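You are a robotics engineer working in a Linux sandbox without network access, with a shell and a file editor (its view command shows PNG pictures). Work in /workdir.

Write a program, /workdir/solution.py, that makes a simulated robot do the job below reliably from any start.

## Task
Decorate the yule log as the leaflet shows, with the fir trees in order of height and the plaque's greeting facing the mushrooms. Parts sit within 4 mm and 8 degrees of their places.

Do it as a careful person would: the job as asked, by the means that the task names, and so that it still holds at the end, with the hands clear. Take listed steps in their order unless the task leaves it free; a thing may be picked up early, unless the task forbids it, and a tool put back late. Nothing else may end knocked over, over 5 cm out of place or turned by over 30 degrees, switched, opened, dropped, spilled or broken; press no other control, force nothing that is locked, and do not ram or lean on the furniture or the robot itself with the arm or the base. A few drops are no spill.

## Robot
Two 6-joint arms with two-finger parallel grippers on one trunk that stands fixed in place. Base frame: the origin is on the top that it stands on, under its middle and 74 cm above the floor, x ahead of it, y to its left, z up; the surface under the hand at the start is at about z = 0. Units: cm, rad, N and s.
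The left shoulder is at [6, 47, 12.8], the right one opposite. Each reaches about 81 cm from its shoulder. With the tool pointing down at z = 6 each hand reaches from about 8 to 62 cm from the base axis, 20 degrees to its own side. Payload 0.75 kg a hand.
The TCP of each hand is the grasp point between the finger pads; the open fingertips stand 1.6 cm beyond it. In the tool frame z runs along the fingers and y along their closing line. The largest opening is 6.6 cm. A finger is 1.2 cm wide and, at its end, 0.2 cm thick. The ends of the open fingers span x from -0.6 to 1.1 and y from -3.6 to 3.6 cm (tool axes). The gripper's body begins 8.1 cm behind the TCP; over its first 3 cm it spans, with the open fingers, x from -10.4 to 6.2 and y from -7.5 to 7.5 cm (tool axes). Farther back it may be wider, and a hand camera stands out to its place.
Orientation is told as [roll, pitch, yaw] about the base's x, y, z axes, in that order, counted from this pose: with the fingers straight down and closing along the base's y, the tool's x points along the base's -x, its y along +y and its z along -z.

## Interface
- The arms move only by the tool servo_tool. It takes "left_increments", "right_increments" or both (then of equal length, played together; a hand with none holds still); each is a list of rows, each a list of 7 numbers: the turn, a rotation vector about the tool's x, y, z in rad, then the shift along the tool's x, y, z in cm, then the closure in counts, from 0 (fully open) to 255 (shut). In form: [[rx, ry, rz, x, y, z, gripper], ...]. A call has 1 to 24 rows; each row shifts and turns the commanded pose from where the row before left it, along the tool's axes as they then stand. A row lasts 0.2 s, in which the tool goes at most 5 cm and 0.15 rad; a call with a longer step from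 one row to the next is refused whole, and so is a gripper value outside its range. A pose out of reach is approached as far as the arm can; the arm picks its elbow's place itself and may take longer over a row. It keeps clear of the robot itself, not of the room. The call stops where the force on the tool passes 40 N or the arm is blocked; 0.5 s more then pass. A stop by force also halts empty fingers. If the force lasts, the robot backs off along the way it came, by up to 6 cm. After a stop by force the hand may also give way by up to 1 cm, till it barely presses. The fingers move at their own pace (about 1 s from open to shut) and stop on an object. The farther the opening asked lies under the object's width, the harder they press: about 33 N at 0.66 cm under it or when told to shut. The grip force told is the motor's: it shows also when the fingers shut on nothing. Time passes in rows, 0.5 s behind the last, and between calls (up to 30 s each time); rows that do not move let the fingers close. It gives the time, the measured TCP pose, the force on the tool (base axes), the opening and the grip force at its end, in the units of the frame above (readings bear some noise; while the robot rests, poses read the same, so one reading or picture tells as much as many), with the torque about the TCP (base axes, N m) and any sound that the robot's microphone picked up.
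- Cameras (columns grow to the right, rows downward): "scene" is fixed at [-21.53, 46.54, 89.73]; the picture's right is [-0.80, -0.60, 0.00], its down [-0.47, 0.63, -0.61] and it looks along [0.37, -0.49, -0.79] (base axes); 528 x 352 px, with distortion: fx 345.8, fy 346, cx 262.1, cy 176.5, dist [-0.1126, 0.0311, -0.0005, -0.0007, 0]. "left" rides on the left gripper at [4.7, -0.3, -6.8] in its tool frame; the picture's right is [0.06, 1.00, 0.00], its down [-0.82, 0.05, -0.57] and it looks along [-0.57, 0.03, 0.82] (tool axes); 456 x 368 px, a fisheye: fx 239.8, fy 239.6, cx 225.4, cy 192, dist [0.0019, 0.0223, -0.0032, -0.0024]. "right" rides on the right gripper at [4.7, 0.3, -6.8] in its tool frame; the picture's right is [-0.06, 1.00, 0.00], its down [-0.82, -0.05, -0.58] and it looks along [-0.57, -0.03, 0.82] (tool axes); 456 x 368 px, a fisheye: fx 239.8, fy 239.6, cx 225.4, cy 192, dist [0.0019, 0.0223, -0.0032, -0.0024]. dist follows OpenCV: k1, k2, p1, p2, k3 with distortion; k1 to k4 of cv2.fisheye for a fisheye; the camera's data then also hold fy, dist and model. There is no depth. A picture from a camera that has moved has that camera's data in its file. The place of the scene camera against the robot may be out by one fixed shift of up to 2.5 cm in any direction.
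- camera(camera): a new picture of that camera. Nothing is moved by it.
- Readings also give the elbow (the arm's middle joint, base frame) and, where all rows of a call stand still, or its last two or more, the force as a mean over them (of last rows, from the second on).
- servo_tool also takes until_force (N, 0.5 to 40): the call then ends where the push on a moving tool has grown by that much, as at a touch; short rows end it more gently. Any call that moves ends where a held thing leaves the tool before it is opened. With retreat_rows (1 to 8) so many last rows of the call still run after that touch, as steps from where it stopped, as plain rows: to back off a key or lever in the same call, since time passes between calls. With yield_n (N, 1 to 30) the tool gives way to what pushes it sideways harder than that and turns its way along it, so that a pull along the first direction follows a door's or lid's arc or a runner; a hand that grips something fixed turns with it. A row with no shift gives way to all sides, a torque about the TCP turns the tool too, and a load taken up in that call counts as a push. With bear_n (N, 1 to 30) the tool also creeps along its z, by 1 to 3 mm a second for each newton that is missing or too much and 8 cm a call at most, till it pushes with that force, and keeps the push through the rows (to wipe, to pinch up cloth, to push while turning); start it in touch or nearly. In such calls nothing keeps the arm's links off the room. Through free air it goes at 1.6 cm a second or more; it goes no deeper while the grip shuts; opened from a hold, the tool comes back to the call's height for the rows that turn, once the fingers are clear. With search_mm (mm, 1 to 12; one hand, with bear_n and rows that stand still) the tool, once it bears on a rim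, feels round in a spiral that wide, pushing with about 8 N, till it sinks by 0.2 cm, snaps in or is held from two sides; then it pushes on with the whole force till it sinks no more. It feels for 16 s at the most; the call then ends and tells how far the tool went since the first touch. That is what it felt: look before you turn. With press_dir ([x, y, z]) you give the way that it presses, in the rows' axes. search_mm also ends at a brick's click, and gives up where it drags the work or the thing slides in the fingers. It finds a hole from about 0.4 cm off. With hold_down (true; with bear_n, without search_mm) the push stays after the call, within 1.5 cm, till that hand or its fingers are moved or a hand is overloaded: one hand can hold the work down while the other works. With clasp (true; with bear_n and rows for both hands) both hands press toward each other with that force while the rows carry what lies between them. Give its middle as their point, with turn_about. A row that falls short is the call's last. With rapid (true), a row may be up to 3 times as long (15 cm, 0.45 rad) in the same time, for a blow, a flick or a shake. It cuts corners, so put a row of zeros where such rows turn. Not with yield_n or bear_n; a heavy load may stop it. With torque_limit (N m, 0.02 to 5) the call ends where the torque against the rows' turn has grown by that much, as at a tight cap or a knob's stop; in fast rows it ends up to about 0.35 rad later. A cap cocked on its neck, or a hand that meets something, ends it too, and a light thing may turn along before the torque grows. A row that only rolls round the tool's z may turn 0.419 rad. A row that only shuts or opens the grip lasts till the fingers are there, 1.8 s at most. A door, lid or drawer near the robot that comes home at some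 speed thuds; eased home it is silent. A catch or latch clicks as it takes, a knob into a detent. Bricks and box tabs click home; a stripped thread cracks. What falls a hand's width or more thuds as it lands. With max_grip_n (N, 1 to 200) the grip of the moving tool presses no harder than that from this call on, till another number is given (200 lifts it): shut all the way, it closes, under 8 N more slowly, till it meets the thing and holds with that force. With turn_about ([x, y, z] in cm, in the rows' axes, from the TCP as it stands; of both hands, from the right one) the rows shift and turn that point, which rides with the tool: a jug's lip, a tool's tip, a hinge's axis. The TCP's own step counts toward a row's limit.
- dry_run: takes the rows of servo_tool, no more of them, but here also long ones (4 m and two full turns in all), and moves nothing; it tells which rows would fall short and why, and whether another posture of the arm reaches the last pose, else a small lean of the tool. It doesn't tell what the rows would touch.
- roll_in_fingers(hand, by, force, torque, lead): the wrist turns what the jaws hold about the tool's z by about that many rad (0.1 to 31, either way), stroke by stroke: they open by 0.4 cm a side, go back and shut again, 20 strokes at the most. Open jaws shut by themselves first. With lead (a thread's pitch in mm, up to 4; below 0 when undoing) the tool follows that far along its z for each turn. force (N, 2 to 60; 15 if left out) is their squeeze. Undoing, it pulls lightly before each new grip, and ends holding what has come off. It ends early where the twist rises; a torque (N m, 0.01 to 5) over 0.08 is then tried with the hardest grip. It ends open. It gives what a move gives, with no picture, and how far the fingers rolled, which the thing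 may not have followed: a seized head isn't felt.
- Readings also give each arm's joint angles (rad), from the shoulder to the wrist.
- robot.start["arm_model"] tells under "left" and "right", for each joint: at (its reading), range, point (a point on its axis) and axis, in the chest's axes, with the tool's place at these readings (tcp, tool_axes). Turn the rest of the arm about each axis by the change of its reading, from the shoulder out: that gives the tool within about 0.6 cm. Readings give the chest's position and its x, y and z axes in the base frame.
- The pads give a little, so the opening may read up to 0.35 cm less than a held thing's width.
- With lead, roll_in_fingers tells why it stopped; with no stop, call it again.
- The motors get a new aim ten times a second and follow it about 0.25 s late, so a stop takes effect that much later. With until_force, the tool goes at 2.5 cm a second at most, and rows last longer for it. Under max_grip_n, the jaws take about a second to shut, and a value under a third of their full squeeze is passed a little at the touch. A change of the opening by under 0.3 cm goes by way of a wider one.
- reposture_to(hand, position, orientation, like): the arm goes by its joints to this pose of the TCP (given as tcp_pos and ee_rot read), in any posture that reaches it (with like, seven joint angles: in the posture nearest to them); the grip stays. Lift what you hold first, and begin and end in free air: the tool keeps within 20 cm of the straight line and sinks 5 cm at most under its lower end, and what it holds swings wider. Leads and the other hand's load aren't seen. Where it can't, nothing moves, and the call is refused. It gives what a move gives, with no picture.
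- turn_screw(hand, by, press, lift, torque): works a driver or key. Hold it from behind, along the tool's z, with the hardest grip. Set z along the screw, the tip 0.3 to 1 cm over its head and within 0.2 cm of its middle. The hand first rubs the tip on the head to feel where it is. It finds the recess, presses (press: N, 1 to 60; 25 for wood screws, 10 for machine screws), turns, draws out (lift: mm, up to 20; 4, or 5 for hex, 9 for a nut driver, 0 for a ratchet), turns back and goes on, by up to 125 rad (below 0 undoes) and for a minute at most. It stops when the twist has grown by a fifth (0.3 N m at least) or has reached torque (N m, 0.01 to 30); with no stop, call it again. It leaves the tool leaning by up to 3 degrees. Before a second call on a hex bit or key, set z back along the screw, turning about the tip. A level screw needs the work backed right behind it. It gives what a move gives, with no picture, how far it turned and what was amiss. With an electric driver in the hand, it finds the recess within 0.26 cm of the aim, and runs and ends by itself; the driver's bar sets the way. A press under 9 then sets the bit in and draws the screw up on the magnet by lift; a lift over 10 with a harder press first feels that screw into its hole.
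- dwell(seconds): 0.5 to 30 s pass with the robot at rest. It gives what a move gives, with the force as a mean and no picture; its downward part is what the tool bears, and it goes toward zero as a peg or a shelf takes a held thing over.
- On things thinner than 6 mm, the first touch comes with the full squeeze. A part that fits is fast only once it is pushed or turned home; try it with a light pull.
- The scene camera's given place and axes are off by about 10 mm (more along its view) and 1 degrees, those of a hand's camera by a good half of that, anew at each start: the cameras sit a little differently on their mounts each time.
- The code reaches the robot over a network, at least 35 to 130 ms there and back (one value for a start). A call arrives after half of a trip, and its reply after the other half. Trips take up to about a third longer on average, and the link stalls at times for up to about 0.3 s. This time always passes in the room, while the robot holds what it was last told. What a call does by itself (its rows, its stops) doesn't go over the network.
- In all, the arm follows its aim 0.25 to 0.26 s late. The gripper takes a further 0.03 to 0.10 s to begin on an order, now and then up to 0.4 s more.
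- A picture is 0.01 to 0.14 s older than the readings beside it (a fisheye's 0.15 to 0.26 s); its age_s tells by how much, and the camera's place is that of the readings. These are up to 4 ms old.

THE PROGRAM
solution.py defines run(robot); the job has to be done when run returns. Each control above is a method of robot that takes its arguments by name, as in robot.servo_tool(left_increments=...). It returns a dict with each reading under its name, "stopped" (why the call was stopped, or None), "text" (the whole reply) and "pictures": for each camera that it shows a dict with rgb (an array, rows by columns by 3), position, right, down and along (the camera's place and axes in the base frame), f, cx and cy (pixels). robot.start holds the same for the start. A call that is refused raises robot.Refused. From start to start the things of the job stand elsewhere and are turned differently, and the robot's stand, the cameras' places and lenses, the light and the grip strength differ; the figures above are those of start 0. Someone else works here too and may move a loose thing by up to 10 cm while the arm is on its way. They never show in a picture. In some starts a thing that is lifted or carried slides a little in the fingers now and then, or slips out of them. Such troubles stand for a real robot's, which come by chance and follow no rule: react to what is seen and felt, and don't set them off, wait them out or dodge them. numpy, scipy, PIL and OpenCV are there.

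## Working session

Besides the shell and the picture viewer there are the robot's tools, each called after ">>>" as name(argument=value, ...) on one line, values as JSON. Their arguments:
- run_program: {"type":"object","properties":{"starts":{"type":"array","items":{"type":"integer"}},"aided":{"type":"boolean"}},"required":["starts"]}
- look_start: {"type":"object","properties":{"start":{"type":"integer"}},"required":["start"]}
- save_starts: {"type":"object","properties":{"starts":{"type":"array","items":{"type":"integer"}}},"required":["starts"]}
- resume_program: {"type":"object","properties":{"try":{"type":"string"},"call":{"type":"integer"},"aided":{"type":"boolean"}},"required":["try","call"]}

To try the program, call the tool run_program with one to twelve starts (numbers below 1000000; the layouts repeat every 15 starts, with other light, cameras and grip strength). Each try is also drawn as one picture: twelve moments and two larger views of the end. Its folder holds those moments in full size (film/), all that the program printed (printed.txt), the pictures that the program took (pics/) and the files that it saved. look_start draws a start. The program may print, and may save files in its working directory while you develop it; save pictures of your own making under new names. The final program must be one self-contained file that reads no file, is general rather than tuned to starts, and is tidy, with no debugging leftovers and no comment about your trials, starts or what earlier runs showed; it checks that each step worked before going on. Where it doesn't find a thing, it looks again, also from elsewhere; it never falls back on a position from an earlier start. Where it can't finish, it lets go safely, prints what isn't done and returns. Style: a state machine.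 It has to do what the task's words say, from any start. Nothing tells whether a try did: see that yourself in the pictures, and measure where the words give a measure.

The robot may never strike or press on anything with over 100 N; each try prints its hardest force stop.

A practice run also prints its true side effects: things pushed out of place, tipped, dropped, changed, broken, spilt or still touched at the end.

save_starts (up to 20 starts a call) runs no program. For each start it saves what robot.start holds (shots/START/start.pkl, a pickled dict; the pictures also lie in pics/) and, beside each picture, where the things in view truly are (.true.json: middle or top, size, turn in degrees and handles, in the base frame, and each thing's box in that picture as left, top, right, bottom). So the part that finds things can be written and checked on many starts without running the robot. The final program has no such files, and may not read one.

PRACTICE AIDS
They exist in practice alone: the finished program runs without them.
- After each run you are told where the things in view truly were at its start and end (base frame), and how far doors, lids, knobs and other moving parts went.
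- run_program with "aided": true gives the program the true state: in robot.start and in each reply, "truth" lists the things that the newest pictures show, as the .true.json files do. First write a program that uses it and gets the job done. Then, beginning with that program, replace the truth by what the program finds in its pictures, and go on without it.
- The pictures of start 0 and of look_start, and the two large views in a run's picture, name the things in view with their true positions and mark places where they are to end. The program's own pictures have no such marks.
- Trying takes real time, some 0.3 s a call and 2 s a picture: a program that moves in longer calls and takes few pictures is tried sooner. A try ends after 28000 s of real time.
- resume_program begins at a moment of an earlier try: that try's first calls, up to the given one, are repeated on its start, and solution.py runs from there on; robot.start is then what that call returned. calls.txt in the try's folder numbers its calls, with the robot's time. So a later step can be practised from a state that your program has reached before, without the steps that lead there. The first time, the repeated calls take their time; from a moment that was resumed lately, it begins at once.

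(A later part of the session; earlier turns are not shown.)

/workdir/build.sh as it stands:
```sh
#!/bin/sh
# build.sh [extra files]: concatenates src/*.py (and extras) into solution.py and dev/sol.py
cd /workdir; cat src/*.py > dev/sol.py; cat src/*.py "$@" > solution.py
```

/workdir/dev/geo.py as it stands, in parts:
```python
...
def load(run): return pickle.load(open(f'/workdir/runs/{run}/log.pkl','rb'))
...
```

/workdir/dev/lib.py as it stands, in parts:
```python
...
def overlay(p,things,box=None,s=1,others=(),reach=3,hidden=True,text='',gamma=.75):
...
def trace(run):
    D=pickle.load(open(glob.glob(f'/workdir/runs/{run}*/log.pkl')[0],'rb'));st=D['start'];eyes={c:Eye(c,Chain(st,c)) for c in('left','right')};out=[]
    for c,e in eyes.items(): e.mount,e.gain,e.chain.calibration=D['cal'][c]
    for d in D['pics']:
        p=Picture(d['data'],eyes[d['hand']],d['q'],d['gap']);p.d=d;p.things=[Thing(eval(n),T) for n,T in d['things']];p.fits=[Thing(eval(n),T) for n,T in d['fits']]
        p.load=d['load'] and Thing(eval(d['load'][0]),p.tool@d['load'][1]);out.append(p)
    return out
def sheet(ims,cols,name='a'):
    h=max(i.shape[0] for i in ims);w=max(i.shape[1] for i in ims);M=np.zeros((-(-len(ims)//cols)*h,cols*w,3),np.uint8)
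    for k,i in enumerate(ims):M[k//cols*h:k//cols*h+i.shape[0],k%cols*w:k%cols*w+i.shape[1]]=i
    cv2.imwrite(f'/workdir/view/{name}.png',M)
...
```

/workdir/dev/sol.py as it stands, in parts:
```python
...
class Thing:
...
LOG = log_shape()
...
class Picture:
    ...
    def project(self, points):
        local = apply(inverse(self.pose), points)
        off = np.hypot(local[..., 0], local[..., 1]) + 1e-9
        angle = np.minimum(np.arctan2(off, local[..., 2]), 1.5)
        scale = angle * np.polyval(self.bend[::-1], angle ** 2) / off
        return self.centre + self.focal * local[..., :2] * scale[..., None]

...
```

```bash
cd /workdir && cat src/60_job.py dev/trace.py dev/ed.py dev/show.py
```

```text
# ---------------------------------------------------------------- the job

WIDE_VIEWS = [(18, 36, 28, -70, -10), (14, 22, 28, -90, -10), (17, 14, 25, 0, 5), (12, 28, 24, 0, -5)]
LOG_VIEWS = [(18, 8, 24, -90, -5), (19, -2, 24, -170, -5), (15, 4, 22, -10, 0), (18, 4, 19, -70, 22)]
SURVEY_SHIFTS = [(0, 0, 0, 0, 0), (2, 2, 1, 20, 0), (-1, 4, 2, 10, 5)]
SEARCH_PLACES = [(x, y, 2.0) for x in (6, 20, 33) for y in (-36, -20, 0, 20, 36)]
NUDGES = [(0, 0, 0), (0, 0, 0), (0.1, 0, 0), (-0.1, 0, 0), (0, 0.08, 0), (0, -0.08, 0), (0.2, 0, 0), (-0.2, 0, 0)]
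MOST_TROUBLES, MOST_INSPECTIONS = 7, 3


class Job(Bench):
    """The state machine. Each state is a method that returns the next one; trouble leads to recover."""

    def __init__(self, robot):
        super().__init__(robot)
        self.pictures, self.sightings = [], []
        self.surveys, self.inspections, self.troubles = 0, 0, 0
        self.seat, self.part, self.moves, self.origin = None, None, [], None
        self.nudges, self.last_seen = [], np.array(SEARCH_PLACES[0])
        self.read_plaque = None

    def survey(self):
        """Looks over the bench from high up, calibrates cameras and arms on the log, and finds all things."""
        wide, close = (np.add(views, SURVEY_SHIFTS[self.surveys]) for views in (WIDE_VIEWS, LOG_VIEWS))
        self.surveys += 1
        for hand in self.hands:
            hand.sweep(wide[0])
        for hand in self.hands:
            pictures = [hand.sweep(view) for view in (*wide[:2], *close, *wide[2:])]
            self.pictures += pictures
            if not any(picture.eye is hand.eye for picture, _ in self.sightings):
                hand.eye.calibrate(pictures)
            self.sightings += sight_log(pictures[2:-2])
        if all(sum(picture.eye is hand.eye for picture, _ in self.sightings) >= 3 for hand in self.hands):
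            self.log = Thing(LOG, calibrate(self.sightings))
            for picture in self.pictures:
                picture.refresh()
            self.leaflet = find_leaflet(self.pictures, self.log)
            self.take_stock(self.pictures, KINDS)
        if self.surveys < len(SURVEY_SHIFTS) and (not self.leaflet or any(self.lacking(shape) > 0 for shape in KINDS)):
            return self.survey
        return self.choose if self.leaflet else self.finish

    def choose(self):
        """Picks the next seat of the leaflet's current step, a part for it and the grips."""
        seats = next((seats for step in self.steps if (seats := [seat for seat in step if not seat.part])), None)
        if seats is None:
            return self.inspect
        self.seat, self.part, self.moves = seats[0], None, []
        if self.lacking(self.seat.shape) > 0:
            return self.search
        parts = [part for part in self.loose if part.shape is self.seat.shape]
        if self.seat.shape is PLAQUE and self.read_plaque is not parts[0]:
            return self.read
        self.seat, self.part, self.moves = self.plan(parts, seats)
        if not self.moves:
            self.loose.remove(self.part)
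            self.last_seen = self.part.middle
            raise Trouble(f"no grip brings the {self.seat.name} to its place")
        return self.fetch

    def search(self):
        """Looks for a missing part: first where it was last seen, then ever farther from there."""
        shape = self.seat.shape
        places = sorted(SEARCH_PLACES, key=lambda place: np.linalg.norm(place - self.last_seen))
        for place in (self.last_seen, *places):
            pictures = self.look_at(np.r_[place[:2], 2.0], np.add((0, 120, 240), 40 * self.troubles), 10, 16)
            if pictures:
                self.take_stock(pictures, [shape])
            if self.lacking(shape) <= 0:
                return self.choose
        self.troubles += 3
        raise Trouble(f"a {shape.kind} is nowhere to be seen")

    def read(self):
        """Finds out which face of the plaque bears the greeting."""
        plaque = next(part for part in self.loose if part.shape is PLAQUE)
        headings = np.degrees(yaw_of(plaque.pose)) + np.array([90, -90]) + 25 * (self.troubles % 3 - 1) * bool(self.troubles)
        side = greeting_side(self.look_at(plaque.middle, headings, 35, 8), plaque, self.things(plaque))
        if side is None:
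            self.loose.remove(plaque)
            self.last_seen = plaque.middle
            raise Trouble("the plaque's greeting cannot be made out")
        plaque.pose = plaque.pose @ flat_pose(0, 0, np.pi * (side > 0))
        self.read_plaque = plaque
        return self.choose

    def fetch(self):
        """Comes over the part, corrects by two pictures, grips it and lifts it clear."""
        move, part = self.moves[0], self.part
        hand, kind = move.hand, KINDS[part.shape]
        part.pose, self.last_seen = move.source, part.middle
        self.rest(self.other(hand))
        self.travel(hand, shifted(part.pose @ move.grip, LOOK_HEIGHT * UP))
        hand.set_gap(kind.open_gap)
        self.loose.remove(part)
        for reach, height in ((1.25, 1.5), (0.0, 0.0)):
            fit = refit(hand.look(), part, self.things(), reach, (0.4, 0.4, 0.2, 0.004, 0.004, 0.02))
            if not fit.holds(10, 0.55):
                raise Trouble(f"the {part.shape.kind} is not where it was")
            part.pose = upright(fit.pose, fit.pose[2, 3])
            hand.settle(shifted(part.pose @ move.grip, height * UP))
        hand.grasp(part, self.things())
        self.origin = hand, part.pose
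        hand.go(shifted(hand.pose, (kind.depth + 1.2) * UP), step=0.7)
        return self.hand_over if len(self.moves) > 1 else self.carry

    def hand_over(self):
        """Passes the part to the other hand, in the air."""
        giver, taker = (move.hand for move in self.moves)
        kind, taken = KINDS[self.part.shape], self.moves[1].grip
        self.travel(giver, giver.putting(self.moves[0].target))
        giver.see_load(giver.look(), self.things())
        part = giver.carried()
        others = self.things() + body_of(giver.chain, giver.q, giver.gap)
        taker.set_gap(kind.open_gap)
        self.travel(taker, part.pose @ taken @ DRAWN_BACK)
        for back in (1.5, 0.0):
            fit = Fit(taker.look(), part, (0.25, 0.4, 0.25, 0.015, 0.012, 0.015), (14, 10, 6, 4, 3, 2), others)
            if not fit.holds(10, 0.5):
                raise Trouble("the part is not seen in the other hand")
            part.pose = fit.pose
            taker.settle(part.pose @ taken @ pose((0, 0, -back)))
        taker.grasp(part, others)
        giver.let_go(kind.open_gap)
        giver.go(giver.pose @ DRAWN_BACK, step=1.5)
        self.moves.pop(0)
        self.rest(giver)
        return self.carry

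    def carry(self):
        """Brings the part to just above its seat."""
        move, seat = self.moves[0], self.seat
        hand, kind = move.hand, KINDS[seat.shape]
        seat.local = seat.local @ flat_pose(0, 0, yaw_of(move.target) - yaw_of(self.log.pose @ seat.local))
        entering = kind.entering(move.grip)
        for _ in range(3):
            aim = self.log.pose @ seat.local
            self.travel(hand, hand.putting(self.log.pose @ shifted(seat.local, seat.aside) @ entering, kind.depth + HOVER))
            self.aim_at_seat(hand)
            if np.linalg.norm(move.target[:2, 3] - aim[:2, 3]) < 1.5:
                break
        hand.go(hand.putting(move.target @ entering, kind.depth + 1.0), step=0.6)
        self.nudges = list(NUDGES)
        return self.insert

    def aim_at_seat(self, hand):
        picture = hand.look()
        hand.see_load(picture, self.things())
        log = self.see_log(picture, self.seat.local[:3, 3], [hand.carried()])
        if log is None:
            raise Trouble("the log is not where it was")
        self.moves[0].target = log @ self.seat.local

    def insert(self):
        """Lowers the part into its seat; where it is held up, lifts it, looks and tries again."""
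        move, seat = self.moves[0], self.seat
        hand, kind = move.hand, KINDS[seat.shape]
        entering = kind.entering(move.grip)
        hand.go(hand.putting(move.target @ entering, kind.depth + 0.6), step=0.4)
        self.aim_at_seat(hand)
        target = shifted(move.target, hand.pose[:3, :3] @ self.nudges.pop(0) * (1, 1, 0) - 0.05 * seat.aside)
        hand.poise(target @ entering, kind.depth + 0.25)
        sunk = kind.depth - 0.6
        if not kind.half or hand.lower(target @ entering, sunk) < 0.33:
            if kind.half:
                for inward, lean in ((-0.1, 1.0), (-0.17, 0.4), (-0.2, 0.0)):
                    hand.go(hand.putting(target @ kind.entering(move.grip, inward, lean), sunk), step=0.2, free=False)
                target = target @ kind.entering(move.grip, -0.05, 0.0)
            if hand.lower(target, -0.3) < 0.58:
                return self.release
        if not self.nudges:
            raise Trouble(f"the {seat.name} does not go in")
        return self.insert

    def release(self):
        move, seat = self.moves[0], self.seat
        move.hand.let_go(KINDS[seat.shape].loose_gap)
        self.part.pose, seat.part = self.log.pose @ seat.local, self.part
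        move.hand.go(shifted(move.hand.pose, LOOK_HEIGHT * UP), step=1.0)
        return self.verify

    def verify(self):
        """Sees that the part sits in its place; in doubt it looks from elsewhere."""
        if not self.sits(self.seat, [self.moves[0].hand.look()]):
            self.recheck(self.seat)
        self.troubles, self.shunned = 0, []
        return self.choose

    def sits(self, seat, pictures):
        """Whether the picture that shows a placed part best has it in its place."""
        fits = []
        for picture in pictures:
            if (log := self.see_log(picture, seat.local[:3, 3])) is not None:
                part, others = Thing(seat.shape, log @ seat.local), self.things(seat.part)
                fit = fit_either(picture, part, others, part.pose, IN_PLACE, OUT_OF_PLACE)
                if fit.holds(10, 0.55):
                    fits.append((fit.matched, inverse(part.pose) @ fit.pose))
        if not fits:
            return False
        off, middle = max(fits, key=lambda pair: pair[0])[1], (0, 0, seat.shape.height / 2)
        return np.linalg.norm(apply(off, middle) - middle) < 0.33 and lean_of(off) < np.radians(6)

    def recheck(self, seat):
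        if not self.sits(seat, self.look_at(seat.part.middle, (0, 70, -70), 25, 9)):
            self.last_seen, seat.part = seat.part.middle, None
            raise Trouble(f"the {seat.name} does not sit in its place")

    def inspect(self):
        """Looks the finished log over."""
        self.inspections += 1
        if self.inspections > MOST_INSPECTIONS:
            return self.finish
        pictures = [picture for y in (7, -7) for picture in
                    self.look_at(apply(self.log.pose, (-1, y, 5)), [np.degrees(yaw_of(self.log.pose)) - 6 * y], 20, 15)]
        covered = [seat for seat in self.seats if seat.shape is STEM]
        for seat in self.seats:
            if seat not in covered and not self.sits(seat, pictures):
                self.recheck(seat)
        return self.finish

    def recover(self):
        """After trouble: frees the hands and draws them back, so that the step can begin anew."""
        self.troubles += 1
        if self.troubles > MOST_TROUBLES:
            return self.finish
        if self.moves:
            move = self.moves[0]
            self.shunned.append((move.hand, (move.target if move.hand.load else move.source) @ move.grip))
            self.moves = []
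        self.free_hands()
        return self.choose if self.log else self.survey

    def free_hands(self):
        for hand in self.hands:
            if hand.load and not hand.holds():
                self.last_seen, hand.load = hand.carried().middle, None
        for hand in sorted(self.hands, key=lambda hand: bool(hand.load)):
            if hand.load:
                self.set_down(hand)
            hand.let_go(min(hand.gap + 1.0, FULL_GAP))
            if self.other(hand).load and self.other(hand).carried().distance(hand.pose[:3, 3]) < LOOK_HEIGHT:
                hand.go(hand.pose @ DRAWN_BACK, step=1.5)
            elif hand.pose[2, 3] < 14:
                hand.go(shifted(hand.pose, 3 * UP), step=1.0)
            self.rest(hand)

    def set_down(self, hand):
        """Puts the held part back where it was taken from, or else on a free spot of the table."""
        part = hand.carried()
        depth = KINDS[part.shape].depth
        planner = Planner(hand.chain, self.things(), hand.gap + 1)
        spots = [flat_pose(x, y, yaw_of(part.pose)) for x in range(2, 34, 4) for y in range(-40, 41, 4)]
        spots = sorted((T for T in spots if free_of(T[:3, 3], self.things(), part.shape.radius + 2)),
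                       key=lambda T: np.linalg.norm(T[:3, 3] - part.middle))
        for spot in ([self.origin[1]] if self.origin[0] is hand else []) + spots:
            if planner.stance(hand.putting(spot), hand.putting(spot, LOOK_HEIGHT)) < np.inf:
                if part.middle[2] < 14:
                    hand.go(shifted(hand.pose, (depth + 1) * UP), step=0.7)
                self.travel(hand, hand.putting(spot, depth + HOVER))
                hand.poise(spot, depth + 0.3)
                hand.lower(spot, -0.2)
                self.last_seen = spot[:3, 3]
                return

    def finish(self):
        """Leaves the hands empty and clear, and says what is not done."""
        for _ in range(2):
            with contextlib.suppress(Trouble):
                self.free_hands()
                break
        undone = [seat.name for seat in self.seats if not seat.part]
        print("Not done: " + ", ".join(undone) if undone else "The yule log is decorated.")
        return None


def run(robot):
    job = Job(robot)
    state = job.survey
    while state:
        try:
            state = state()
        except (Trouble, robot.Refused) as trouble:
            print(f"{state.__name__}: {trouble}")
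            state = None if state == job.finish else job.recover


# ---- dev tracing
import pickle, traceback, time
DEV = dict(pics=[], log=[], job=None, moves=[], time=0, state='', truth={})
def _say(*a):
    s = ' '.join(str(x) for x in a); DEV['log'].append(s)
np.set_printoptions(precision=2, suppress=True, linewidth=200)
class _Spy:
    def __init__(self, robot): self.r = robot; self.last = None
    def __getattr__(self, k): return getattr(self.r, k)
    def camera(self, **k): self.last = self.r.camera(**k); return self.last
    def servo_tool(self, **k):
        r = self.r.servo_tool(**k); DEV['time'] = r['time']
        odd = [l for l in r['text'].split('\n') if any(w in l.lower() for w in ('sound', 'heard', 'thud', 'click', 'short', 'left the'))]
        if r['stopped'] or odd: _say('  !!', [l[:330] for l in odd[:1]] or r['stopped'])
        return r
_look0 = Hand.look
def _look(self):
    p = _look0(self); r = self.robot.last; d = r["pictures"][self.name]; j = DEV['job']
    p.number = len(DEV['pics'])
    DEV['pics'].append(dict(data=d, hand=self.name, q=self.q.copy(), aim=self.aim.copy(), gap=self.gap, truth=r.get('truth'), state=DEV['state'], seat=j.seat.name if j.seat else None,
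                            things=[(_shape_name(t.shape), t.pose.copy()) for t in j.things()], load=self.load and (_shape_name(self.load.shape), self.load.pose.copy()),
                            other=(j.other(self).q.copy(), j.other(self).gap), fits=[]))
    msg = f'  pic {p.number} {self.name} tcp {self.pose[:3,3]} gap {self.gap}'
    if r.get('truth') and j.part is not None:
        c = self.carried().middle if self.load else j.part.middle
        t = min(r['truth'], key=lambda x: np.linalg.norm(np.array(x['centre']) - c))
        lg = [x for x in r['truth'] if x['name'] == 'yule log']
        if lg: DEV['truth']['log'] = flat_pose(*lg[0]['centre'][:2], np.radians(lg[0]['yaw'] + 90))
        msg += f" believed {c} truth {t['name'].split()[-1]} {t['centre']} yaw {t['yaw']} tilt {t['tilt']}"
        if DEV['state'] not in ('fetch', 'views', 'hand_over', 'survey') and 'log' in DEV['truth']: msg += f" onlog {apply(inverse(DEV['truth']['log']), t['centre'])}"
    if DEV['state'] != 'survey': _say(msg)
    return p
Hand.look = _look
def _shape_name(s):
    for k, v in globals().items():
        if v is s: return k
    return f'TREES[{TREES.index(s)}]'
_fit = Fit.__init__
def _fit2(self, picture, thing, *a, **k):
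    _fit(self, picture, thing, *a, **k)
    if hasattr(picture, 'number') and DEV['state'] not in ('survey',) and thing.shape.kind != 'finger edges':
        DEV['pics'][picture.number]['fits'].append((_shape_name(thing.shape), self.pose.copy()))
        _say(f'    fit {thing.shape.kind} {self.matched}/{self.expected} mm {10*self.twist[:3]} deg {np.degrees(self.twist[3:])}')
Fit.__init__ = _fit2
_follow = Arm.follow
def _follow2(self, path, *a, **k):
    before = self.pose; q0 = self.q.copy(); st = self.friction.state.copy()
    try: _follow(self, path, *a, **k)
    finally:
        g = self.chain.true_pose(path[-1]); n = self.pose
        DEV['moves'].append((self.name, q0, np.array(path), self.q.copy(), st, k.get('free', a[0] if a else True), bool(self.load), DEV['state']))
        if DEV['state'] != 'survey': _say(f'  move {self.name} {len(path)} by {g[:3,3]-before[:3,3]} miss mm {10*(n[:3,3]-g[:3,3])} deg {np.degrees(np.linalg.norm(to_twist(inverse(g)@n)[3:])):.1f}')
Arm.follow = _follow2
_aim = Job.aim_at_seat
def _aim2(self, hand):
    _aim(self, hand); c = hand.carried(); T = self.seat.local @ inverse(self.moves[0].target) @ c.pose
    _say(f"    => onlog {apply(T, [0, 0, c.shape.height / 2])} lean {np.degrees(lean_of(T)):.1f}")
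Job.aim_at_seat = _aim2
_lett = lettering
def lettering(*a):
    r = _lett(*a); _say('    lettering', a[2], r); return r
def run(robot):
    job = DEV['job'] = Job(_Spy(robot)); state = job.survey; t0 = time.process_time()
    try:
        while state:
            DEV['state'] = state.__name__; _say('==', state.__name__, job.seat.name if job.seat else '', f'cpu {time.process_time()-t0:.0f} t', DEV['time'])
            try: state = state()
            except (Trouble, robot.Refused) as e:
                _say('## TROUBLE', state.__name__, job.seat.name if job.seat else '', e); print(state.__name__, job.seat.name if job.seat else '', str(e)[-45:])
                state = None if state == job.finish else job.recover
    except Exception:
        _say(traceback.format_exc()); print(traceback.format_exc()[-200:])
    open('trace.txt', 'w').write('\n'.join(DEV['log']) + '\n')
    pickle.dump(dict(start=robot.start, pics=DEV['pics'], moves=DEV['moves'], cal={h.name: (h.eye.mount, h.eye.gain, h.chain.calibration) for h in job.hands}), open('log.pkl', 'wb'))
def sub(f,a,b):
    f='/workdir/'+f;s=open(f).read();assert s.count(a)==1,(f,a,s.count(a));open(f,'w').write(s.replace(a,b))
def cut(f,a,b,new):
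    "replace from a up to (not including) b"
    f='/workdir/'+f;s=open(f).read();assert s.count(a)==1,(f,a,s.count(a));i=s.index(a);j=len(s) if b is None else s.index(b,i+1);open(f,'w').write(s[:i]+new+s[j:])
# show.py run cols scale x0,y0,x1,y1|full  n n n ... (negative n: no overlay)
from lib import *
P=trace(sys.argv[1]);box=None if sys.argv[4]=='full' else tuple(map(int,sys.argv[4].split(',')));s=float(sys.argv[3])
sheet([overlay(P[abs(n)],P[n].fits if n>=0 else [],box,s,text=f"{abs(n)} {P[abs(n)].d['state']}") for n in map(int,sys.argv[5:])],int(sys.argv[2]))
```

```bash
cd /workdir && ./build.sh dev/trace.py && python -c "import solution" && echo ok
```

```text
ok
```

>>> run_program(starts=[0,22], aided=true)

```text
start 0: the program ran to its end; ended at 1756 s after 790 calls; force stops 0; side effects: none; picture: runs/015_start0/film.png
truly, at the start (base frame, cm): chocolate end plate middle [20.1, 35.7, 4.6], turned -55.0 degrees; chocolate end plate middle [23.2, 31.1, 4.6], turned -55.0 degrees; greeting plaque middle [26.4, 26.6, 2.7], turned 35.0 degrees; tall fir tree middle [26.6, -35.3, 4.8], turned 81.0 degrees; medium fir tree middle [25.6, -41.9, 4.3], turned 81.0 degrees; small fir tree middle [27.6, -28.8, 3.9], turned 81.0 degrees; mushroom stem middle [0.4, 20.5, 1.7], turned 91.0 degrees; mushroom cap middle [3.6, -23.5, 0.9], turned 105.0 degrees; mushroom stem middle [11.6, 25.3, 1.7], turned 114.0 degrees; mushroom cap middle [16.9, -22.5, 0.9], turned 101.0 degrees; mushroom stem middle [2.6, 16.5, 1.7], turned 102.0 degrees; mushroom cap middle [2.9, -34.5, 0.9], turned 72.0 degrees; yule log leaflet middle [34.6, -2.1, 14.5], turned -90.0 degrees; yule log middle [16.5, -2.2, 3.8], turned -90.0 degrees; tree block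 middle [26.6, -35.3, 1.5], turned -99.0 degrees; chocolate rack middle [23.2, 31.1, 0.9], turned -55.0 degrees
truly, at the end (base frame, cm): chocolate end plate middle [19.0, -15.3, 4.8], turned -90.0 degrees; chocolate end plate middle [19.1, 10.4, 4.8], turned -90.0 degrees; greeting plaque middle [19.1, -9.7, 8.5], turned -90.0 degrees; tall fir tree middle [19.1, 6.8, 9.4], turned -89.0 degrees; medium fir tree middle [19.1, 1.7, 8.9], turned 75.0 degrees; small fir tree middle [19.1, -2.7, 8.5], turned 75.0 degrees; mushroom stem middle [11.5, 6.0, 2.5], turned 136.0 degrees; mushroom cap middle [3.6, -23.5, 0.9], turned 105.0 degrees; mushroom stem middle [11.2, 0.0, 2.5], turned 159.0 degrees; mushroom cap middle [16.9, -22.5, 0.9], turned 101.0 degrees; mushroom stem middle [4.3, 13.8, 1.0], turned 33.0 degrees; mushroom cap middle [2.9, -34.5, 0.9], turned 72.0 degrees; tree block middle [26.5, -35.5, 1.5], turned -98.0 degrees; chocolate rack middle [23.2, 31.1, 0.9], turned -55.0 degrees; yule log middle [16.5, -2.4, 3.8], turned -90.0 degrees; yule log leaflet middle [35.5, -2.1, 14.5], turned -91.0 degrees
carry right stem the log is not where it was
carry right stem the log is not where it was
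carry right stem the log is not where it was
carry right stem the log is not where it was
fetch right stem the stem is not where it was
fetch right stem the stem is not where it was
fetch right stem the stem is not where it was
search right stem a stem is nowhere to be seen
Not done: right stem, left cap, middle cap, right cap

start 22: the program ran to its end; ended at 2083 s after 949 calls; force stops 0; side effects: none; picture: runs/015_start22/film.png
truly, at the start (base frame, cm): chocolate end plate middle [17.7, 37.2, 4.6], turned -93.0 degrees; chocolate end plate middle [17.4, 31.7, 4.6], turned -93.0 degrees; greeting plaque middle [17.1, 26.2, 2.7], turned -3.0 degrees; tall fir tree middle [20.2, -31.2, 4.8], turned 104.0 degrees; medium fir tree middle [21.8, -37.6, 4.3], turned 104.0 degrees; small fir tree middle [18.6, -24.8, 3.9], turned 104.0 degrees; mushroom stem middle [-0.5, 20.9, 1.7], turned 126.0 degrees; mushroom cap middle [4.1, -17.2, 0.9], turned 68.0 degrees; mushroom stem middle [9.0, 27.8, 1.7], turned 121.0 degrees; mushroom cap middle [10.9, -32.7, 0.9], turned 52.0 degrees; mushroom stem middle [9.1, 21.5, 1.7], turned 118.0 degrees; yule log leaflet middle [36.2, -8.0, 14.5], turned -88.0 degrees; yule log middle [16.5, -2.2, 3.8], turned -90.0 degrees; tree block middle [20.2, -31.2, 1.5], turned -76.0 degrees; chocolate rack middle [17.4, 31.7, 0.9], turned -93.0 degrees
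truly, at the end (base frame, cm): chocolate end plate middle [19.2, 10.6, 4.8], turned 90.0 degrees; chocolate end plate middle [19.1, -15.1, 4.8], turned -90.0 degrees; greeting plaque middle [19.1, -9.5, 8.5], turned -90.0 degrees; tall fir tree middle [19.1, 7.0, 9.4], turned -89.0 degrees; medium fir tree middle [19.1, 1.9, 8.9], turned 75.0 degrees; small fir tree middle [19.1, -2.6, 8.5], turned 59.0 degrees; mushroom cap middle [11.6, 6.4, 4.3], turned -38.0 degrees; mushroom cap middle [11.2, 0.3, 4.3], turned -22.0 degrees; mushroom cap middle [11.5, -10.7, 4.3], turned -138.0 degrees; tree block middle [20.1, -31.3, 1.5], turned -76.0 degrees; chocolate rack middle [17.4, 31.5, 0.9], turned -93.0 degrees; yule log leaflet middle [37.3, -8.0, 14.5], turned -88.0 degrees; yule log middle [16.5, -2.3, 3.8], turned -90.0 degrees
carry right stem the log is not where it was
insert right cap the log is not where it was
inspect left cap the left cap does not sit in its place
search left cap a cap is nowhere to be seen
search left cap a cap is nowhere to be seen
Not done: left cap
```

```bash
cd /workdir && grep -n "^==\|^##\|!!" runs/015_start0/trace.txt | cut -c1-150 | awk 'NR>45' | head -90
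```

```text
392:== verify middle stem cpu 65 t 640.7
397:== choose middle stem cpu 65 t 640.7
398:== fetch left stem cpu 71 t 640.7
413:== carry left stem cpu 72 t 666.2
421:== insert left stem cpu 74 t 675.5
437:== release left stem cpu 74 t 695.5
440:== verify left stem cpu 74 t 701.8
445:== choose left stem cpu 75 t 701.8
446:== fetch right stem cpu 77 t 701.8
464:== carry right stem cpu 78 t 732.6
472:## TROUBLE carry right stem the log is not where it was
473:== recover right stem cpu 82 t 743.4
490:== choose right stem cpu 86 t 795.8
491:== search right stem cpu 86 t 795.8
505:== choose right stem cpu 88 t 825.7
506:== fetch right stem cpu 91 t 825.7
525:== carry right stem cpu 91 t 857.7
533:## TROUBLE carry right stem the log is not where it was
534:== recover right stem cpu 95 t 869.9
552:== choose right stem cpu 100 t 922.3
553:== search right stem cpu 100 t 922.3
570:== choose right stem cpu 101 t 949.4
571:== fetch right stem cpu 104 t 949.4
590:== carry right stem cpu 105 t 982.0
598:## TROUBLE carry right stem the log is not where it was
599:== recover right stem cpu 108 t 994.0
615:== choose right stem cpu 109 t 1039.0
616:== search right stem cpu 109 t 1039.0
629:== choose right stem cpu 111 t 1063.2
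630:== fetch right stem cpu 113 t 1063.2
649:== carry right stem cpu 114 t 1095.0
657:## TROUBLE carry right stem the log is not where it was
658:== recover right stem cpu 117 t 1105.8
672:== choose right stem cpu 119 t 1147.2
673:== search right stem cpu 119 t 1147.2
686:== choose right stem cpu 120 t 1170.1
687:== fetch right stem cpu 123 t 1170.1
691:## TROUBLE fetch right stem the stem is not where it was
692:== recover right stem cpu 123 t 1179.8
697:== choose right stem cpu 124 t 1191.7
698:== search right stem cpu 124 t 1191.7
721:== choose right stem cpu 126 t 1236.8
722:== fetch right stem cpu 129 t 1236.8
726:## TROUBLE fetch right stem the stem is not where it was
727:== recover right stem cpu 129 t 1245.6
732:== choose right stem cpu 129 t 1257.4
733:== search right stem cpu 129 t 1257.4
747:== choose right stem cpu 131 t 1284.4
748:== fetch right stem cpu 133 t 1284.4
752:## TROUBLE fetch right stem the stem is not where it was
753:== recover right stem cpu 133 t 1293.4
758:== choose right stem cpu 133 t 1307.0
759:== search right stem cpu 133 t 1307.0
928:## TROUBLE search right stem a stem is nowhere to be seen
929:== recover right stem cpu 158 t 1744.6
930:== finish right stem cpu 158 t 1744.6
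```

View /workdir/runs/015_start22/film.png

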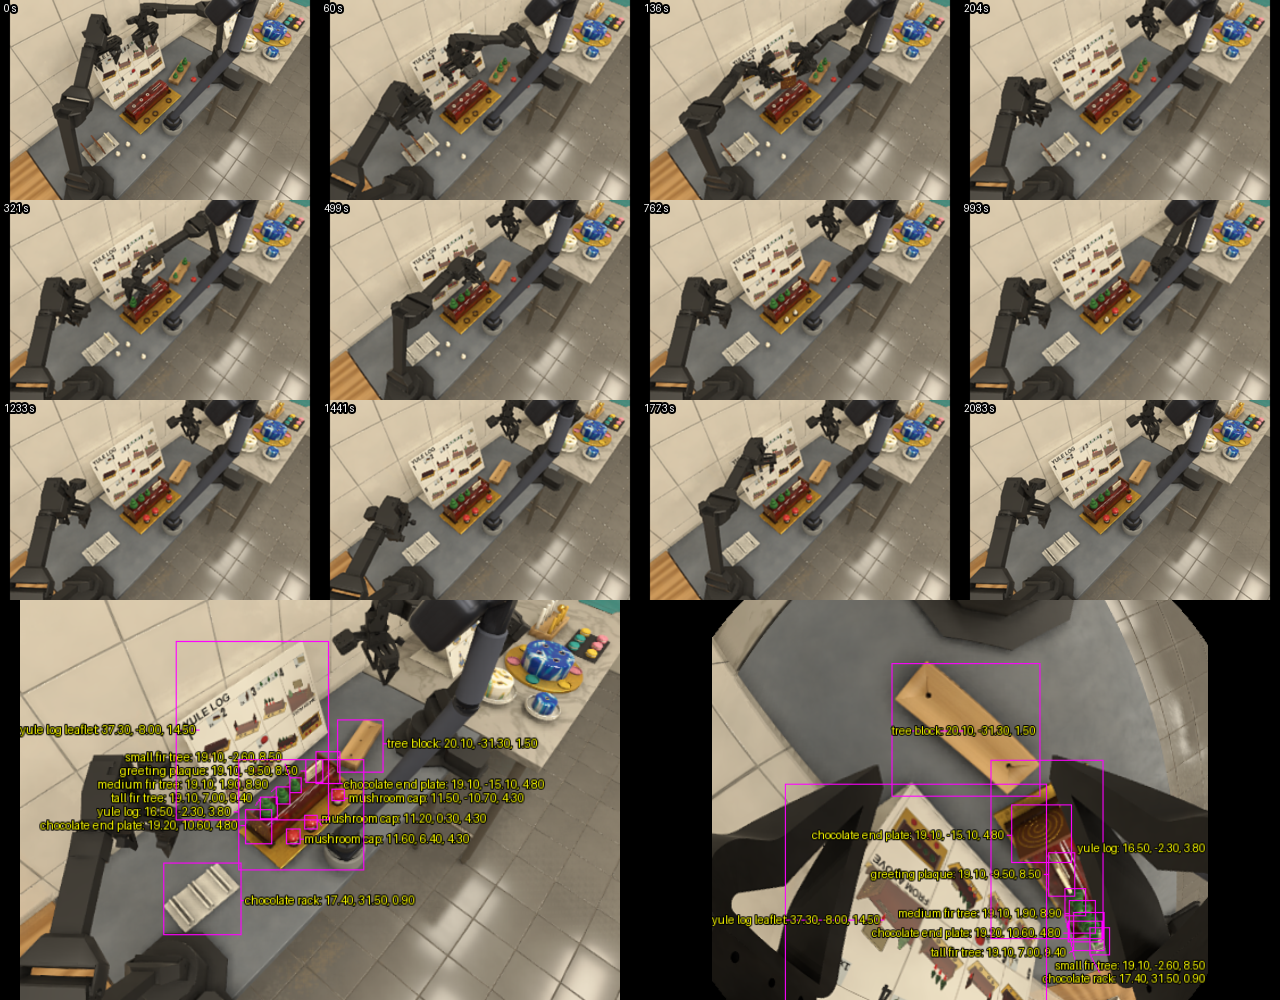

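```bash
cd /workdir; sed -n 464,505p runs/015_start0/trace.txt | cut -c1-190; cd dev; cat lib.py | head -80; python - <<'E'
import pickle
for r in ('015_start0','015_start22'):
    L=pickle.load(open(f'/workdir/runs/{r}/log.pkl','rb'));last=None
    for n,p in enumerate(L['pics']):
        t=[x for x in p['truth'] or [] if 'leaflet' in x['name']]
        if t and t[0]['centre']!=last: last=t[0]['centre'];print(r,n,p['state'],p['seat'],p['hand'],last,t[0]['yaw'],t[0]['tilt'])
E
```

```text
== carry right stem cpu 78 t 732.6
  move right 33 by [  8.13 -27.14   1.21] miss mm [ 1.51 -2.5  -2.08] deg 0.7
  pic 75 right tcp [ 10.93 -11.34   5.42] gap 1.91 believed [ 11.37 -11.23   4.44] truth stem [11.7, -11.1, 4.3] yaw -17.0 tilt 0 onlog [-4.8 -8.7  4.3]
    fit stem 30/52 mm [-0.05 -0.06  0.01] deg [ 0.01 -0.   -0.01]
    fit stem 30/51 mm [-0.19 -0.09  0.22] deg [-0.03  0.49  0.02]
    fit log 125/310 mm [ 1.03 -1.33  0.48] deg [-0.3   0.14 -0.93]
    fit log 124/310 mm [0.49 1.28 0.49] deg [-0.31  0.15 -0.94]
    fit log 125/309 mm [ 0.6  -1.7   0.51] deg [-0.3   0.14 -0.94]
## TROUBLE carry right stem the log is not where it was
== recover right stem cpu 82 t 743.4
  move left 1 by [0. 0. 0.] miss mm [ 0.2   0.29 -0.4 ] deg 0.2
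  move right 3 by [-0.    0.    1.56] miss mm [-0.42 -1.23  1.57] deg 0.3
  move right 31 by [-8.18 27.52 -2.2 ] miss mm [ 1.92 -0.9   1.51] deg 0.5
  move right 1 by [-0.19  0.09 -0.25] miss mm [-1.17  0.09  2.12] deg 0.2
  move right 1 by [ 0.12 -0.01 -0.25] miss mm [-0.37  0.61 -0.39] deg 0.3
  move right 1 by [ 0.04 -0.06 -0.25] miss mm [-0.27  1.52  2.27] deg 0.4
  move right 1 by [ 0.03 -0.15 -0.25] miss mm [-0.47  0.62  0.3 ] deg 0.1
  move right 1 by [ 0.05 -0.06 -0.25] miss mm [-0.38  0.25 -0.19] deg 0.2
  move right 1 by [ 0.04 -0.02 -0.25] miss mm [-0.37  1.75  0.49] deg 0.2
  move right 2 by [ 0.04 -0.18 -0.37] miss mm [-0.68 -0.02 -0.21] deg 0.3
  move right 2 by [ 0.07  0.   -0.35] miss mm [ 0.52 -0.19 -3.2 ] deg 0.4
  move right 1 by [-0.05  0.02 -0.05] miss mm [ 0.01 -0.07  0.09] deg 0.2
  move right 2 by [-0.    0.01 -0.38] miss mm [0.91 1.34 1.76] deg 0.4
  move right 1 by [0. 0. 0.] miss mm [-0.8  -0.01  2.1 ] deg 0.1
  move right 3 by [-0. -0.  3.] miss mm [-0.77  1.72 -0.66] deg 0.1
  move right 18 by [ 15.32 -50.37  20.11] miss mm [-2.92 -0.79 -0.57] deg 1.5
== choose right stem cpu 86 t 795.8
== search right stem cpu 86 t 795.8
  move left 12 by [-17.56 -19.44  -7.1 ] miss mm [-2.12 -1.84 -3.47] deg 0.9
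  pic 76 left tcp [ 0.05 14.49 18.63] gap 6.6
  move left 21 by [4.83 0.98 0.32] miss mm [-0.89 -0.19  2.97] deg 0.2
  pic 77 left tcp [ 4.78 15.42 19.26] gap 6.6
  move left 11 by [-2.87  3.58 -0.31] miss mm [-0.92  0.36 -2.46] deg 0.4
  pic 78 left tcp [ 1.8  19.05 18.71] gap 6.6
    fit stem 16/18 mm [-1.65 -1.42  0.05] deg [-0.01  0.   -0.  ]
    fit stem 5/18 mm [-0.22  1.71  0.02] deg [-0.    0.    0.02]
    fit stem 17/19 mm [0.78 0.15 0.06] deg [ 0.   -0.    0.13]
    fit stem 0/16 mm [0. 0. 0.] deg [0. 0. 0.]
    fit stem 4/16 mm [ 0.76  0.47 -0.02] deg [-0.   -0.   -0.04]
    fit stem 17/21 mm [ 0.1   0.65 -0.03] deg [-0.01 -0.    0.08]
    fit stem 1/18 mm [-0.16 -1.88  0.04] deg [-0.   -0.   -0.01]
== choose right stem cpu 88 t 825.7
import pickle,warnings,sys,time;sys.path.insert(0,'/workdir/dev')
from sol import *
import sol
from geo import grid
np.set_printoptions(precision=2,suppress=True,linewidth=170)
def overlay(p,things,box=None,s=1,others=(),reach=3,hidden=True,text='',gamma=.75):
    if box is None: box=(0,0,456,368)
    if len(box)==3:
        c=p.project(np.array(box[0]));box=(int(np.clip(c[0]-box[1],0,456-2*box[1])),int(np.clip(c[1]-box[2],0,368-2*box[2])),box[1],box[2]);box=(box[0],box[1],box[0]+2*box[2],box[1]+2*box[3])
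    im=np.clip(255*(np.clip(p.raw*p.eye.gain/255,0,1))**gamma,0,255).astype(np.uint8)
    im=cv2.resize(np.ascontiguousarray(im[box[1]:box[3],box[0]:box[2],::-1]),None,fx=s,fy=s,interpolation=cv2.INTER_CUBIC)
    for t in things:
        e=Edges(p,t,[o for o in list(things)+list(others) if o is not t],hidden=hidden);d,f=e.measure(reach)
        for u,dd,ff in zip(e.pixels,d,f):
            cv2.circle(im,tuple(np.round(((u-box[:2]+.5)*s-.5)*16).astype(int).tolist()),int(16*(.6 if s<2 else 1.1)),(255,255,0) if ff and abs(dd)<1.3 else (0,140,255) if ff else (255,0,255),-1,cv2.LINE_AA,4)
    cv2.putText(im,text,(2,11),0,.4,(0,255,255))
    return im
def survey(s,run='007'):
    st,L=pickle.load(open(f'/workdir/runs/{run}_start{s}/log.pkl','rb'))
    eyes={c:Eye(c,Chain(st,c)) for c in('left','right')};P={c:[] for c in eyes};truth={}
    for t,c,r,l in L:
        p=Picture(r['pictures'][c],eyes[c],l['q'],l['gap']);p.tag=t;p.truth=r['truth'];P[c].append(p)
        for x in r['truth']: truth[(x['name'],tuple(x['centre']))]=x
    return eyes,P,list(truth.values())
from scipy.spatial import cKDTree
def allpts(shape,eye,sp):
    P=[s.outline(eye,sp)[0] for s in shape.solids if s.colour]
    if shape.marks:P.append(shape.marks[0].astype(float))
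    return np.vstack(P)
def bundle(build,G,keys,views,reaches=(3,3,2,2,2),prior=.5):
    """views: dicts p,pose(prior),spread,others; x=twist"""
    for v in views: v.setdefault('x',np.zeros(6))
    for h in reaches:
        sh=build(G);alt=[build({**G,k:G[k]+2e-3}) for k in keys];nk=len(keys);A=np.eye(nk)/prior**2;b=np.zeros(nk);rs=[]
        for v in views:
            p=v['p'];mv=lambda x:v['pose']@from_twist(x);T=mv(v['x']);e=Edges(p,Thing(sh,T),v.get('others',()),spacing=3.);d,f=e.measure(h)
            if f.sum()<8: v['K']=None;continue
            X,n,r=e.points[f].astype(float),e.normals[f],-d[f];eye=apply(inverse(T),p.pose[:3,3]);u=e.pixels[f];J=[]
            for a in alt:
                Y=allpts(a,eye,3/p.focal[0]);dd,i=cKDTree(Y).query(X);J.append(np.where(dd<.03,((p.project(apply(T,Y[i]))-u)*n).sum(1)/2e-3,0))
            J=np.array(J).T;K=np.array([((p.project(apply(mv(v['x']+1e-5*a),X))-u)*n).sum(1)/1e-5 for a in np.eye(6)]).T
            w=1/(1+(r/max(h/4,.5))**2);S=1/np.square(v['spread']);H=np.linalg.inv(K.T@(K*w[:,None])+np.diag(S));B=J.T@(K*w[:,None]);g=-K.T@(w*r)-S*v['x']
            A+=J.T@(J*w[:,None])-B@H@B.T;b+=-J.T@(w*r)-B@H@g;v['K']=(H,B,g);rs.append(r)
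        x=np.linalg.solve(A,b)
        for k,dx in zip(keys,x):G[k]+=dx
        for v in views:
            if v['K']: H,B,g=v['K'];v['x']=v['x']+H@(g-B.T@x)
    sd=np.sqrt(np.diag(np.linalg.inv(A)))
    print('med',round(np.median(abs(np.concatenate(rs))),3),' '.join(f'{k}={G[k]:.3f}({s:.3f})' for k,s in zip(keys,sd)))
def calibrated(s):
    eyes,P,tr=survey(s);C=pickle.load(open('/workdir/dev/cal.pkl','rb'))[s]
    for c,e in eyes.items():
        e.mount,e.gain,e.chain.calibration=C[c]
        for p in P[c]:p.refresh()
    return eyes,P,tr,C['log']
def true_things(tr):
    out=[]
    for x in tr:
        n=x['name'];c=x['centre'];y=np.radians(x['yaw']);z=x['foot_top_z'][0]
        sh={'chocolate end plate':PLATE,'greeting plaque':PLAQUE,'tall fir tree':TREES[0],'medium fir tree':TREES[1],'small fir tree':TREES[2],'mushroom stem':STEM,'mushroom cap':CAP,'yule log':LOG,'tree block':BLOCK,'chocolate rack':RACK,'yule log leaflet':LEAFLET}[n]
        T=flat_pose(c[0],c[1],y+(0 if sh is PLAQUE else np.pi/2),z)
        if sh is LEAFLET:T=T@pose((-6.8,0,0))
        out.append(Thing(sh,T))
    return out
def oldrun(run,s):
    eyes,P,tr,lg=calibrated(s);out=[]
    for d in pickle.load(open(f'/workdir/runs/{run}/log.pkl','rb')):
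        c=d[1]
        if c=='scene' or len(d)<4 or not d[3]:continue
        e=eyes[c];r=d[3];read=pose(r[c+"_tcp_pos"],Rotation.from_euler("xyz",r[c+"_ee_rot"]).as_rotvec())
        q=e.chain.solve(read@TOOL_DOWN,np.array(r[c+"_joint angles"])[JOINTS]);p=Picture(d[2]['pictures'][c],e,q,r[c+'_finger_gap']);p.tag=d[0];out.append(p)
    return out,true_things(tr)
def wire(im,p,t,box=(0,0),s=1,col=(0,255,0)):
    eye=apply(inverse(t.pose),p.pose[:3,3])
    for so in t.shape.solids:
        for u in p.project(apply(t.pose,so.outline(eye,3/240/s)[0])):
            if abs(u).max()<600: cv2.circle(im,tuple(np.round((u-box[:2]+.5)*s-.5).astype(int).tolist()),0 if s<2 else 1,col,-1)
    return im
import json,glob
def layout(s):
015_start0 0 survey None left [34.6, -2.1, 14.5] -90.0 0
015_start0 133 search right stem left [35.2, -2.0, 14.5] -91.0 0
015_start0 137 search right stem left [35.3, -2.0, 14.5] -92.0 0
015_start0 147 search right stem right [35.5, -2.0, 14.5] -91.0 0
015_start0 149 search right stem right [35.5, -2.1, 14.5] -91.0 0
015_start22 0 survey None left [36.2, -8.0, 14.5] -88.0 0
015_start22 40 fetch medium fir tree right [36.4, -8.1, 14.5] -88.0 0
015_start22 132 search left cap left [36.9, -7.8, 14.6] -89.0 0
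015_start22 133 search left cap left [36.8, -7.8, 14.5] -89.0 0
015_start22 150 search left cap right [36.9, -7.8, 14.5] -89.0 0
015_start22 162 search left cap right [37.2, -8.2, 14.5] -87.0 0
015_start22 163 search left cap left [37.1, -8.1, 14.5] -87.0 0
015_start22 182 search left cap left [37.3, -8.0, 14.5] -88.0 0
```

```bash
cd /workdir/dev; tail -n +80 lib.py; python - <<'E'
from lib import *
P=trace('015_start0')
def ov(p):
    th=[Thing(eval(n),T) for n,T in p.d['things']]
    f=[t for t in p.fits if t.shape is LOG][:1]; ld=[t for t in p.fits if t.shape is not LOG][:1]
    return overlay(p,f,None,1.5,others=[t for t in th if t.shape is not LOG]+ld)
Q=trace('015_start22')
ns=[n for n,p in enumerate(Q) if len([t for t in p.fits if t.shape is LOG])>=3 and p.d['state']=='insert'];print(ns)
sheet([ov(P[75]),ov(Q[ns[0]])],2)
E
```

```text
def layout(s):
    st=pickle.load(open(f'/workdir/shots/{s}/start.pkl','rb'));seen={}
    for f in glob.glob(f'/workdir/shots/{s}/pics/*.true.json'):
        d=json.load(open(f))
        for x in (d if isinstance(d,list) else d.get('things',d)): seen[(x['name'],tuple(x['centre']))]=x
    return st,true_things(seen.values())
def trace(run):
    D=pickle.load(open(glob.glob(f'/workdir/runs/{run}*/log.pkl')[0],'rb'));st=D['start'];eyes={c:Eye(c,Chain(st,c)) for c in('left','right')};out=[]
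    for c,e in eyes.items(): e.mount,e.gain,e.chain.calibration=D['cal'][c]
    for d in D['pics']:
        p=Picture(d['data'],eyes[d['hand']],d['q'],d['gap']);p.d=d;p.things=[Thing(eval(n),T) for n,T in d['things']];p.fits=[Thing(eval(n),T) for n,T in d['fits']]
        p.load=d['load'] and Thing(eval(d['load'][0]),p.tool@d['load'][1]);out.append(p)
    return out
def sheet(ims,cols,name='a'):
    h=max(i.shape[0] for i in ims);w=max(i.shape[1] for i in ims);M=np.zeros((-(-len(ims)//cols)*h,cols*w,3),np.uint8)
    for k,i in enumerate(ims):M[k//cols*h:k//cols*h+i.shape[0],k%cols*w:k%cols*w+i.shape[1]]=i
    cv2.imwrite(f'/workdir/view/{name}.png',M)
def boxwire(im,p,T,solid,box,s,col=(0,255,0)):
    c=apply(T,solid.corners)
    for a,b in solid.ends:
        u=(p.project(np.linspace(c[a],c[b],12))-box[:2]+.5)*s-.5
        cv2.polylines(im,[np.round(u*16).astype(np.int32)],False,col,1,cv2.LINE_AA,4)
    return im
def plot(series,size=230,step=5,title=''):
    im=np.full((size,size,3),255,np.uint8);X=np.concatenate([s[0] for s in series]);Y=np.concatenate([s[1] for s in series]);lo=np.array([X.min(),Y.min()]);sp=np.array([np.ptp(X),np.ptp(Y)])+1e-9
    f=lambda x,y:(int(8+(x-lo[0])/sp[0]*(size-16)),int(size-8-(y-lo[1])/sp[1]*(size-16)))
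    for g in np.arange(-200,200,step):
        c=(120,)*3 if g==0 else (225,)*3;cv2.line(im,(f(g,0)[0],0),(f(g,0)[0],size),c);cv2.line(im,(0,f(0,g)[1]),(size,f(0,g)[1]),c)
    for x,y,col,line in series:
        P=[f(a,b) for a,b in zip(x,y)]
        for u in P:cv2.circle(im,u,2,col,-1)
        if line:cv2.polylines(im,[np.array(P)],False,col,1,cv2.LINE_AA)
    cv2.putText(im,title,(3,12),0,.4,(0,0,0));cv2.rectangle(im,(0,0),(size-1,size-1),(0,0,0));return im
[95]
```

View /workdir/view/a.png

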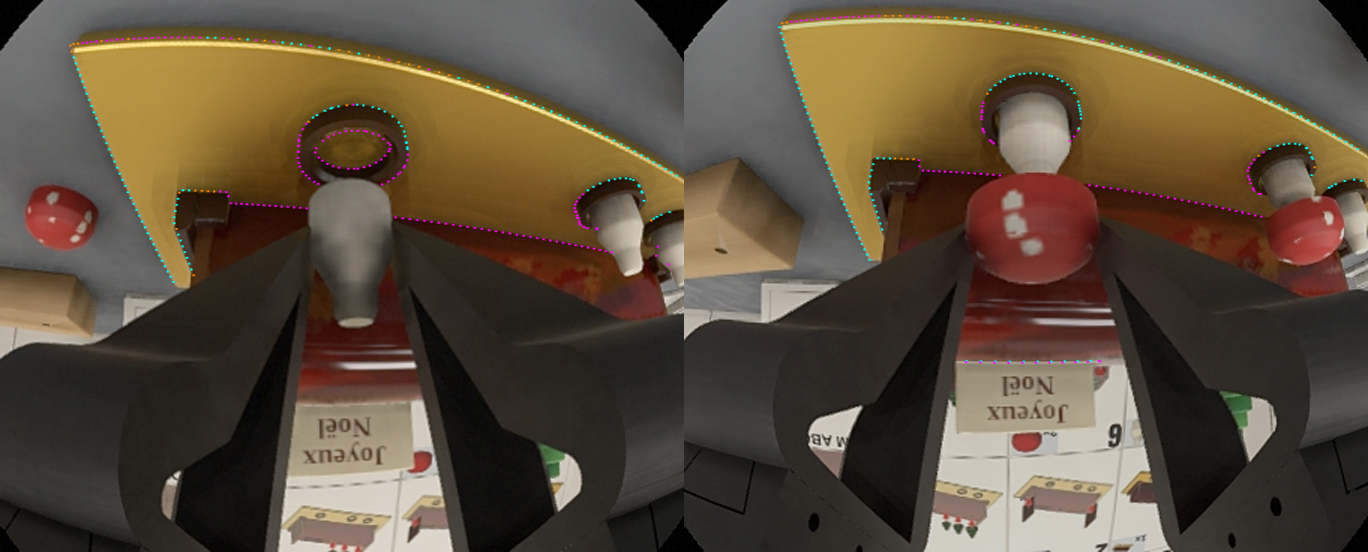

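```bash
cd /workdir/dev; python - <<'E'
from lib import *
P=trace('015_start0');p=P[75]
def show(tag,x,y):
    c=p.rgb[int(y/1.5),int(x/1.5)];l=np.log(c+8);print(tag,c.round(),'warm %.2f yellow %.2f'%(l[0]-l[1],l[1]-l[2]))
for t,x,y in [('lit gold',200,100),('shade',270,195),('shade2',460,215),('log',270,218),('log',460,235),('ring',310,160),('ring top',350,180),('in ring',350,150),('board side',400,68),('board side',250,40),('table',400,55),('hilite',400,78),('stop',205,210),('orange',530,265)]:show(t,x,y)
for x in (130,250,400,560):
    print(x,[tuple(p.rgb[y,int(x/1.5)].round().astype(int).tolist()) for y in range(int(p.project(np.array([0,0,0.]))[1]*0)+{130:20,250:20,400:36,560:72}[x],{130:36,250:38,400:58,560:94}[x],1)])
E
```

```text
lit gold [152. 112.  37.] warm 0.28 yellow 0.98
shade [47. 26.  4.] warm 0.47 yellow 1.03
shade2 [75. 45. 11.] warm 0.45 yellow 1.01
log [25.  6.  3.] warm 0.87 yellow 0.24
log [34. 10.  2.] warm 0.86 yellow 0.57
ring [29. 16.  6.] warm 0.44 yellow 0.50
ring top [87. 82. 72.] warm 0.05 yellow 0.11
in ring [66. 43.  7.] warm 0.38 yellow 1.23
board side [217. 180.  87.] warm 0.18 yellow 0.68
board side [90. 68. 21.] warm 0.25 yellow 0.96
table [58. 46. 17.] warm 0.20 yellow 0.78
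hilite [125.  90.  27.] warm 0.31 yellow 1.02
stop [25. 13.  5.] warm 0.45 yellow 0.49
orange [74. 29.  8.] warm 0.80 yellow 0.81
130 [(62, 50, 24), (67, 53, 21), (70, 55, 21), (72, 56, 21), (76, 58, 20), (85, 65, 21), (100, 76, 23), (123, 93, 26), (172, 139, 54), (231, 195, 96), (246, 208, 102), (221, 181, 78), (182, 141, 46), (169, 127, 40), (168, 126, 43), (168, 127, 44)]
250 [(59, 47, 20), (62, 49, 17), (64, 50, 17), (66, 51, 17), (69, 54, 17), (77, 59, 19), (90, 68, 21), (106, 79, 19), (149, 116, 39), (211, 174, 81), (236, 196, 96), (215, 174, 77), (168, 128, 41), (148, 109, 31), (147, 108, 34), (148, 108, 36), (147, 108, 36), (147, 108, 36)]
400 [(58, 46, 17), (61, 47, 16), (63, 49, 16), (66, 51, 15), (75, 57, 16), (89, 68, 17), (114, 89, 24), (168, 137, 57), (214, 179, 87), (217, 180, 87), (169, 131, 46), (134, 96, 23), (126, 90, 24), (127, 90, 28), (127, 90, 29), (126, 90, 28), (125, 90, 27), (125, 90, 27), (125, 89, 28), (124, 89, 28), (124, 89, 28), (124, 89, 28)]
560 [(59, 46, 20), (62, 48, 18), (67, 51, 16), (77, 58, 16), (94, 73, 17), (141, 119, 47), (210, 187, 104), (223, 196, 108), (191, 161, 77), (148, 114, 38), (133, 96, 28), (132, 95, 31), (132, 94, 31), (130, 93, 30), (129, 92, 30), (129, 92, 30), (129, 91, 31), (128, 91, 31), (127, 90, 30), (126, 89, 30), (125, 89, 30), (125, 89, 30)]
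```

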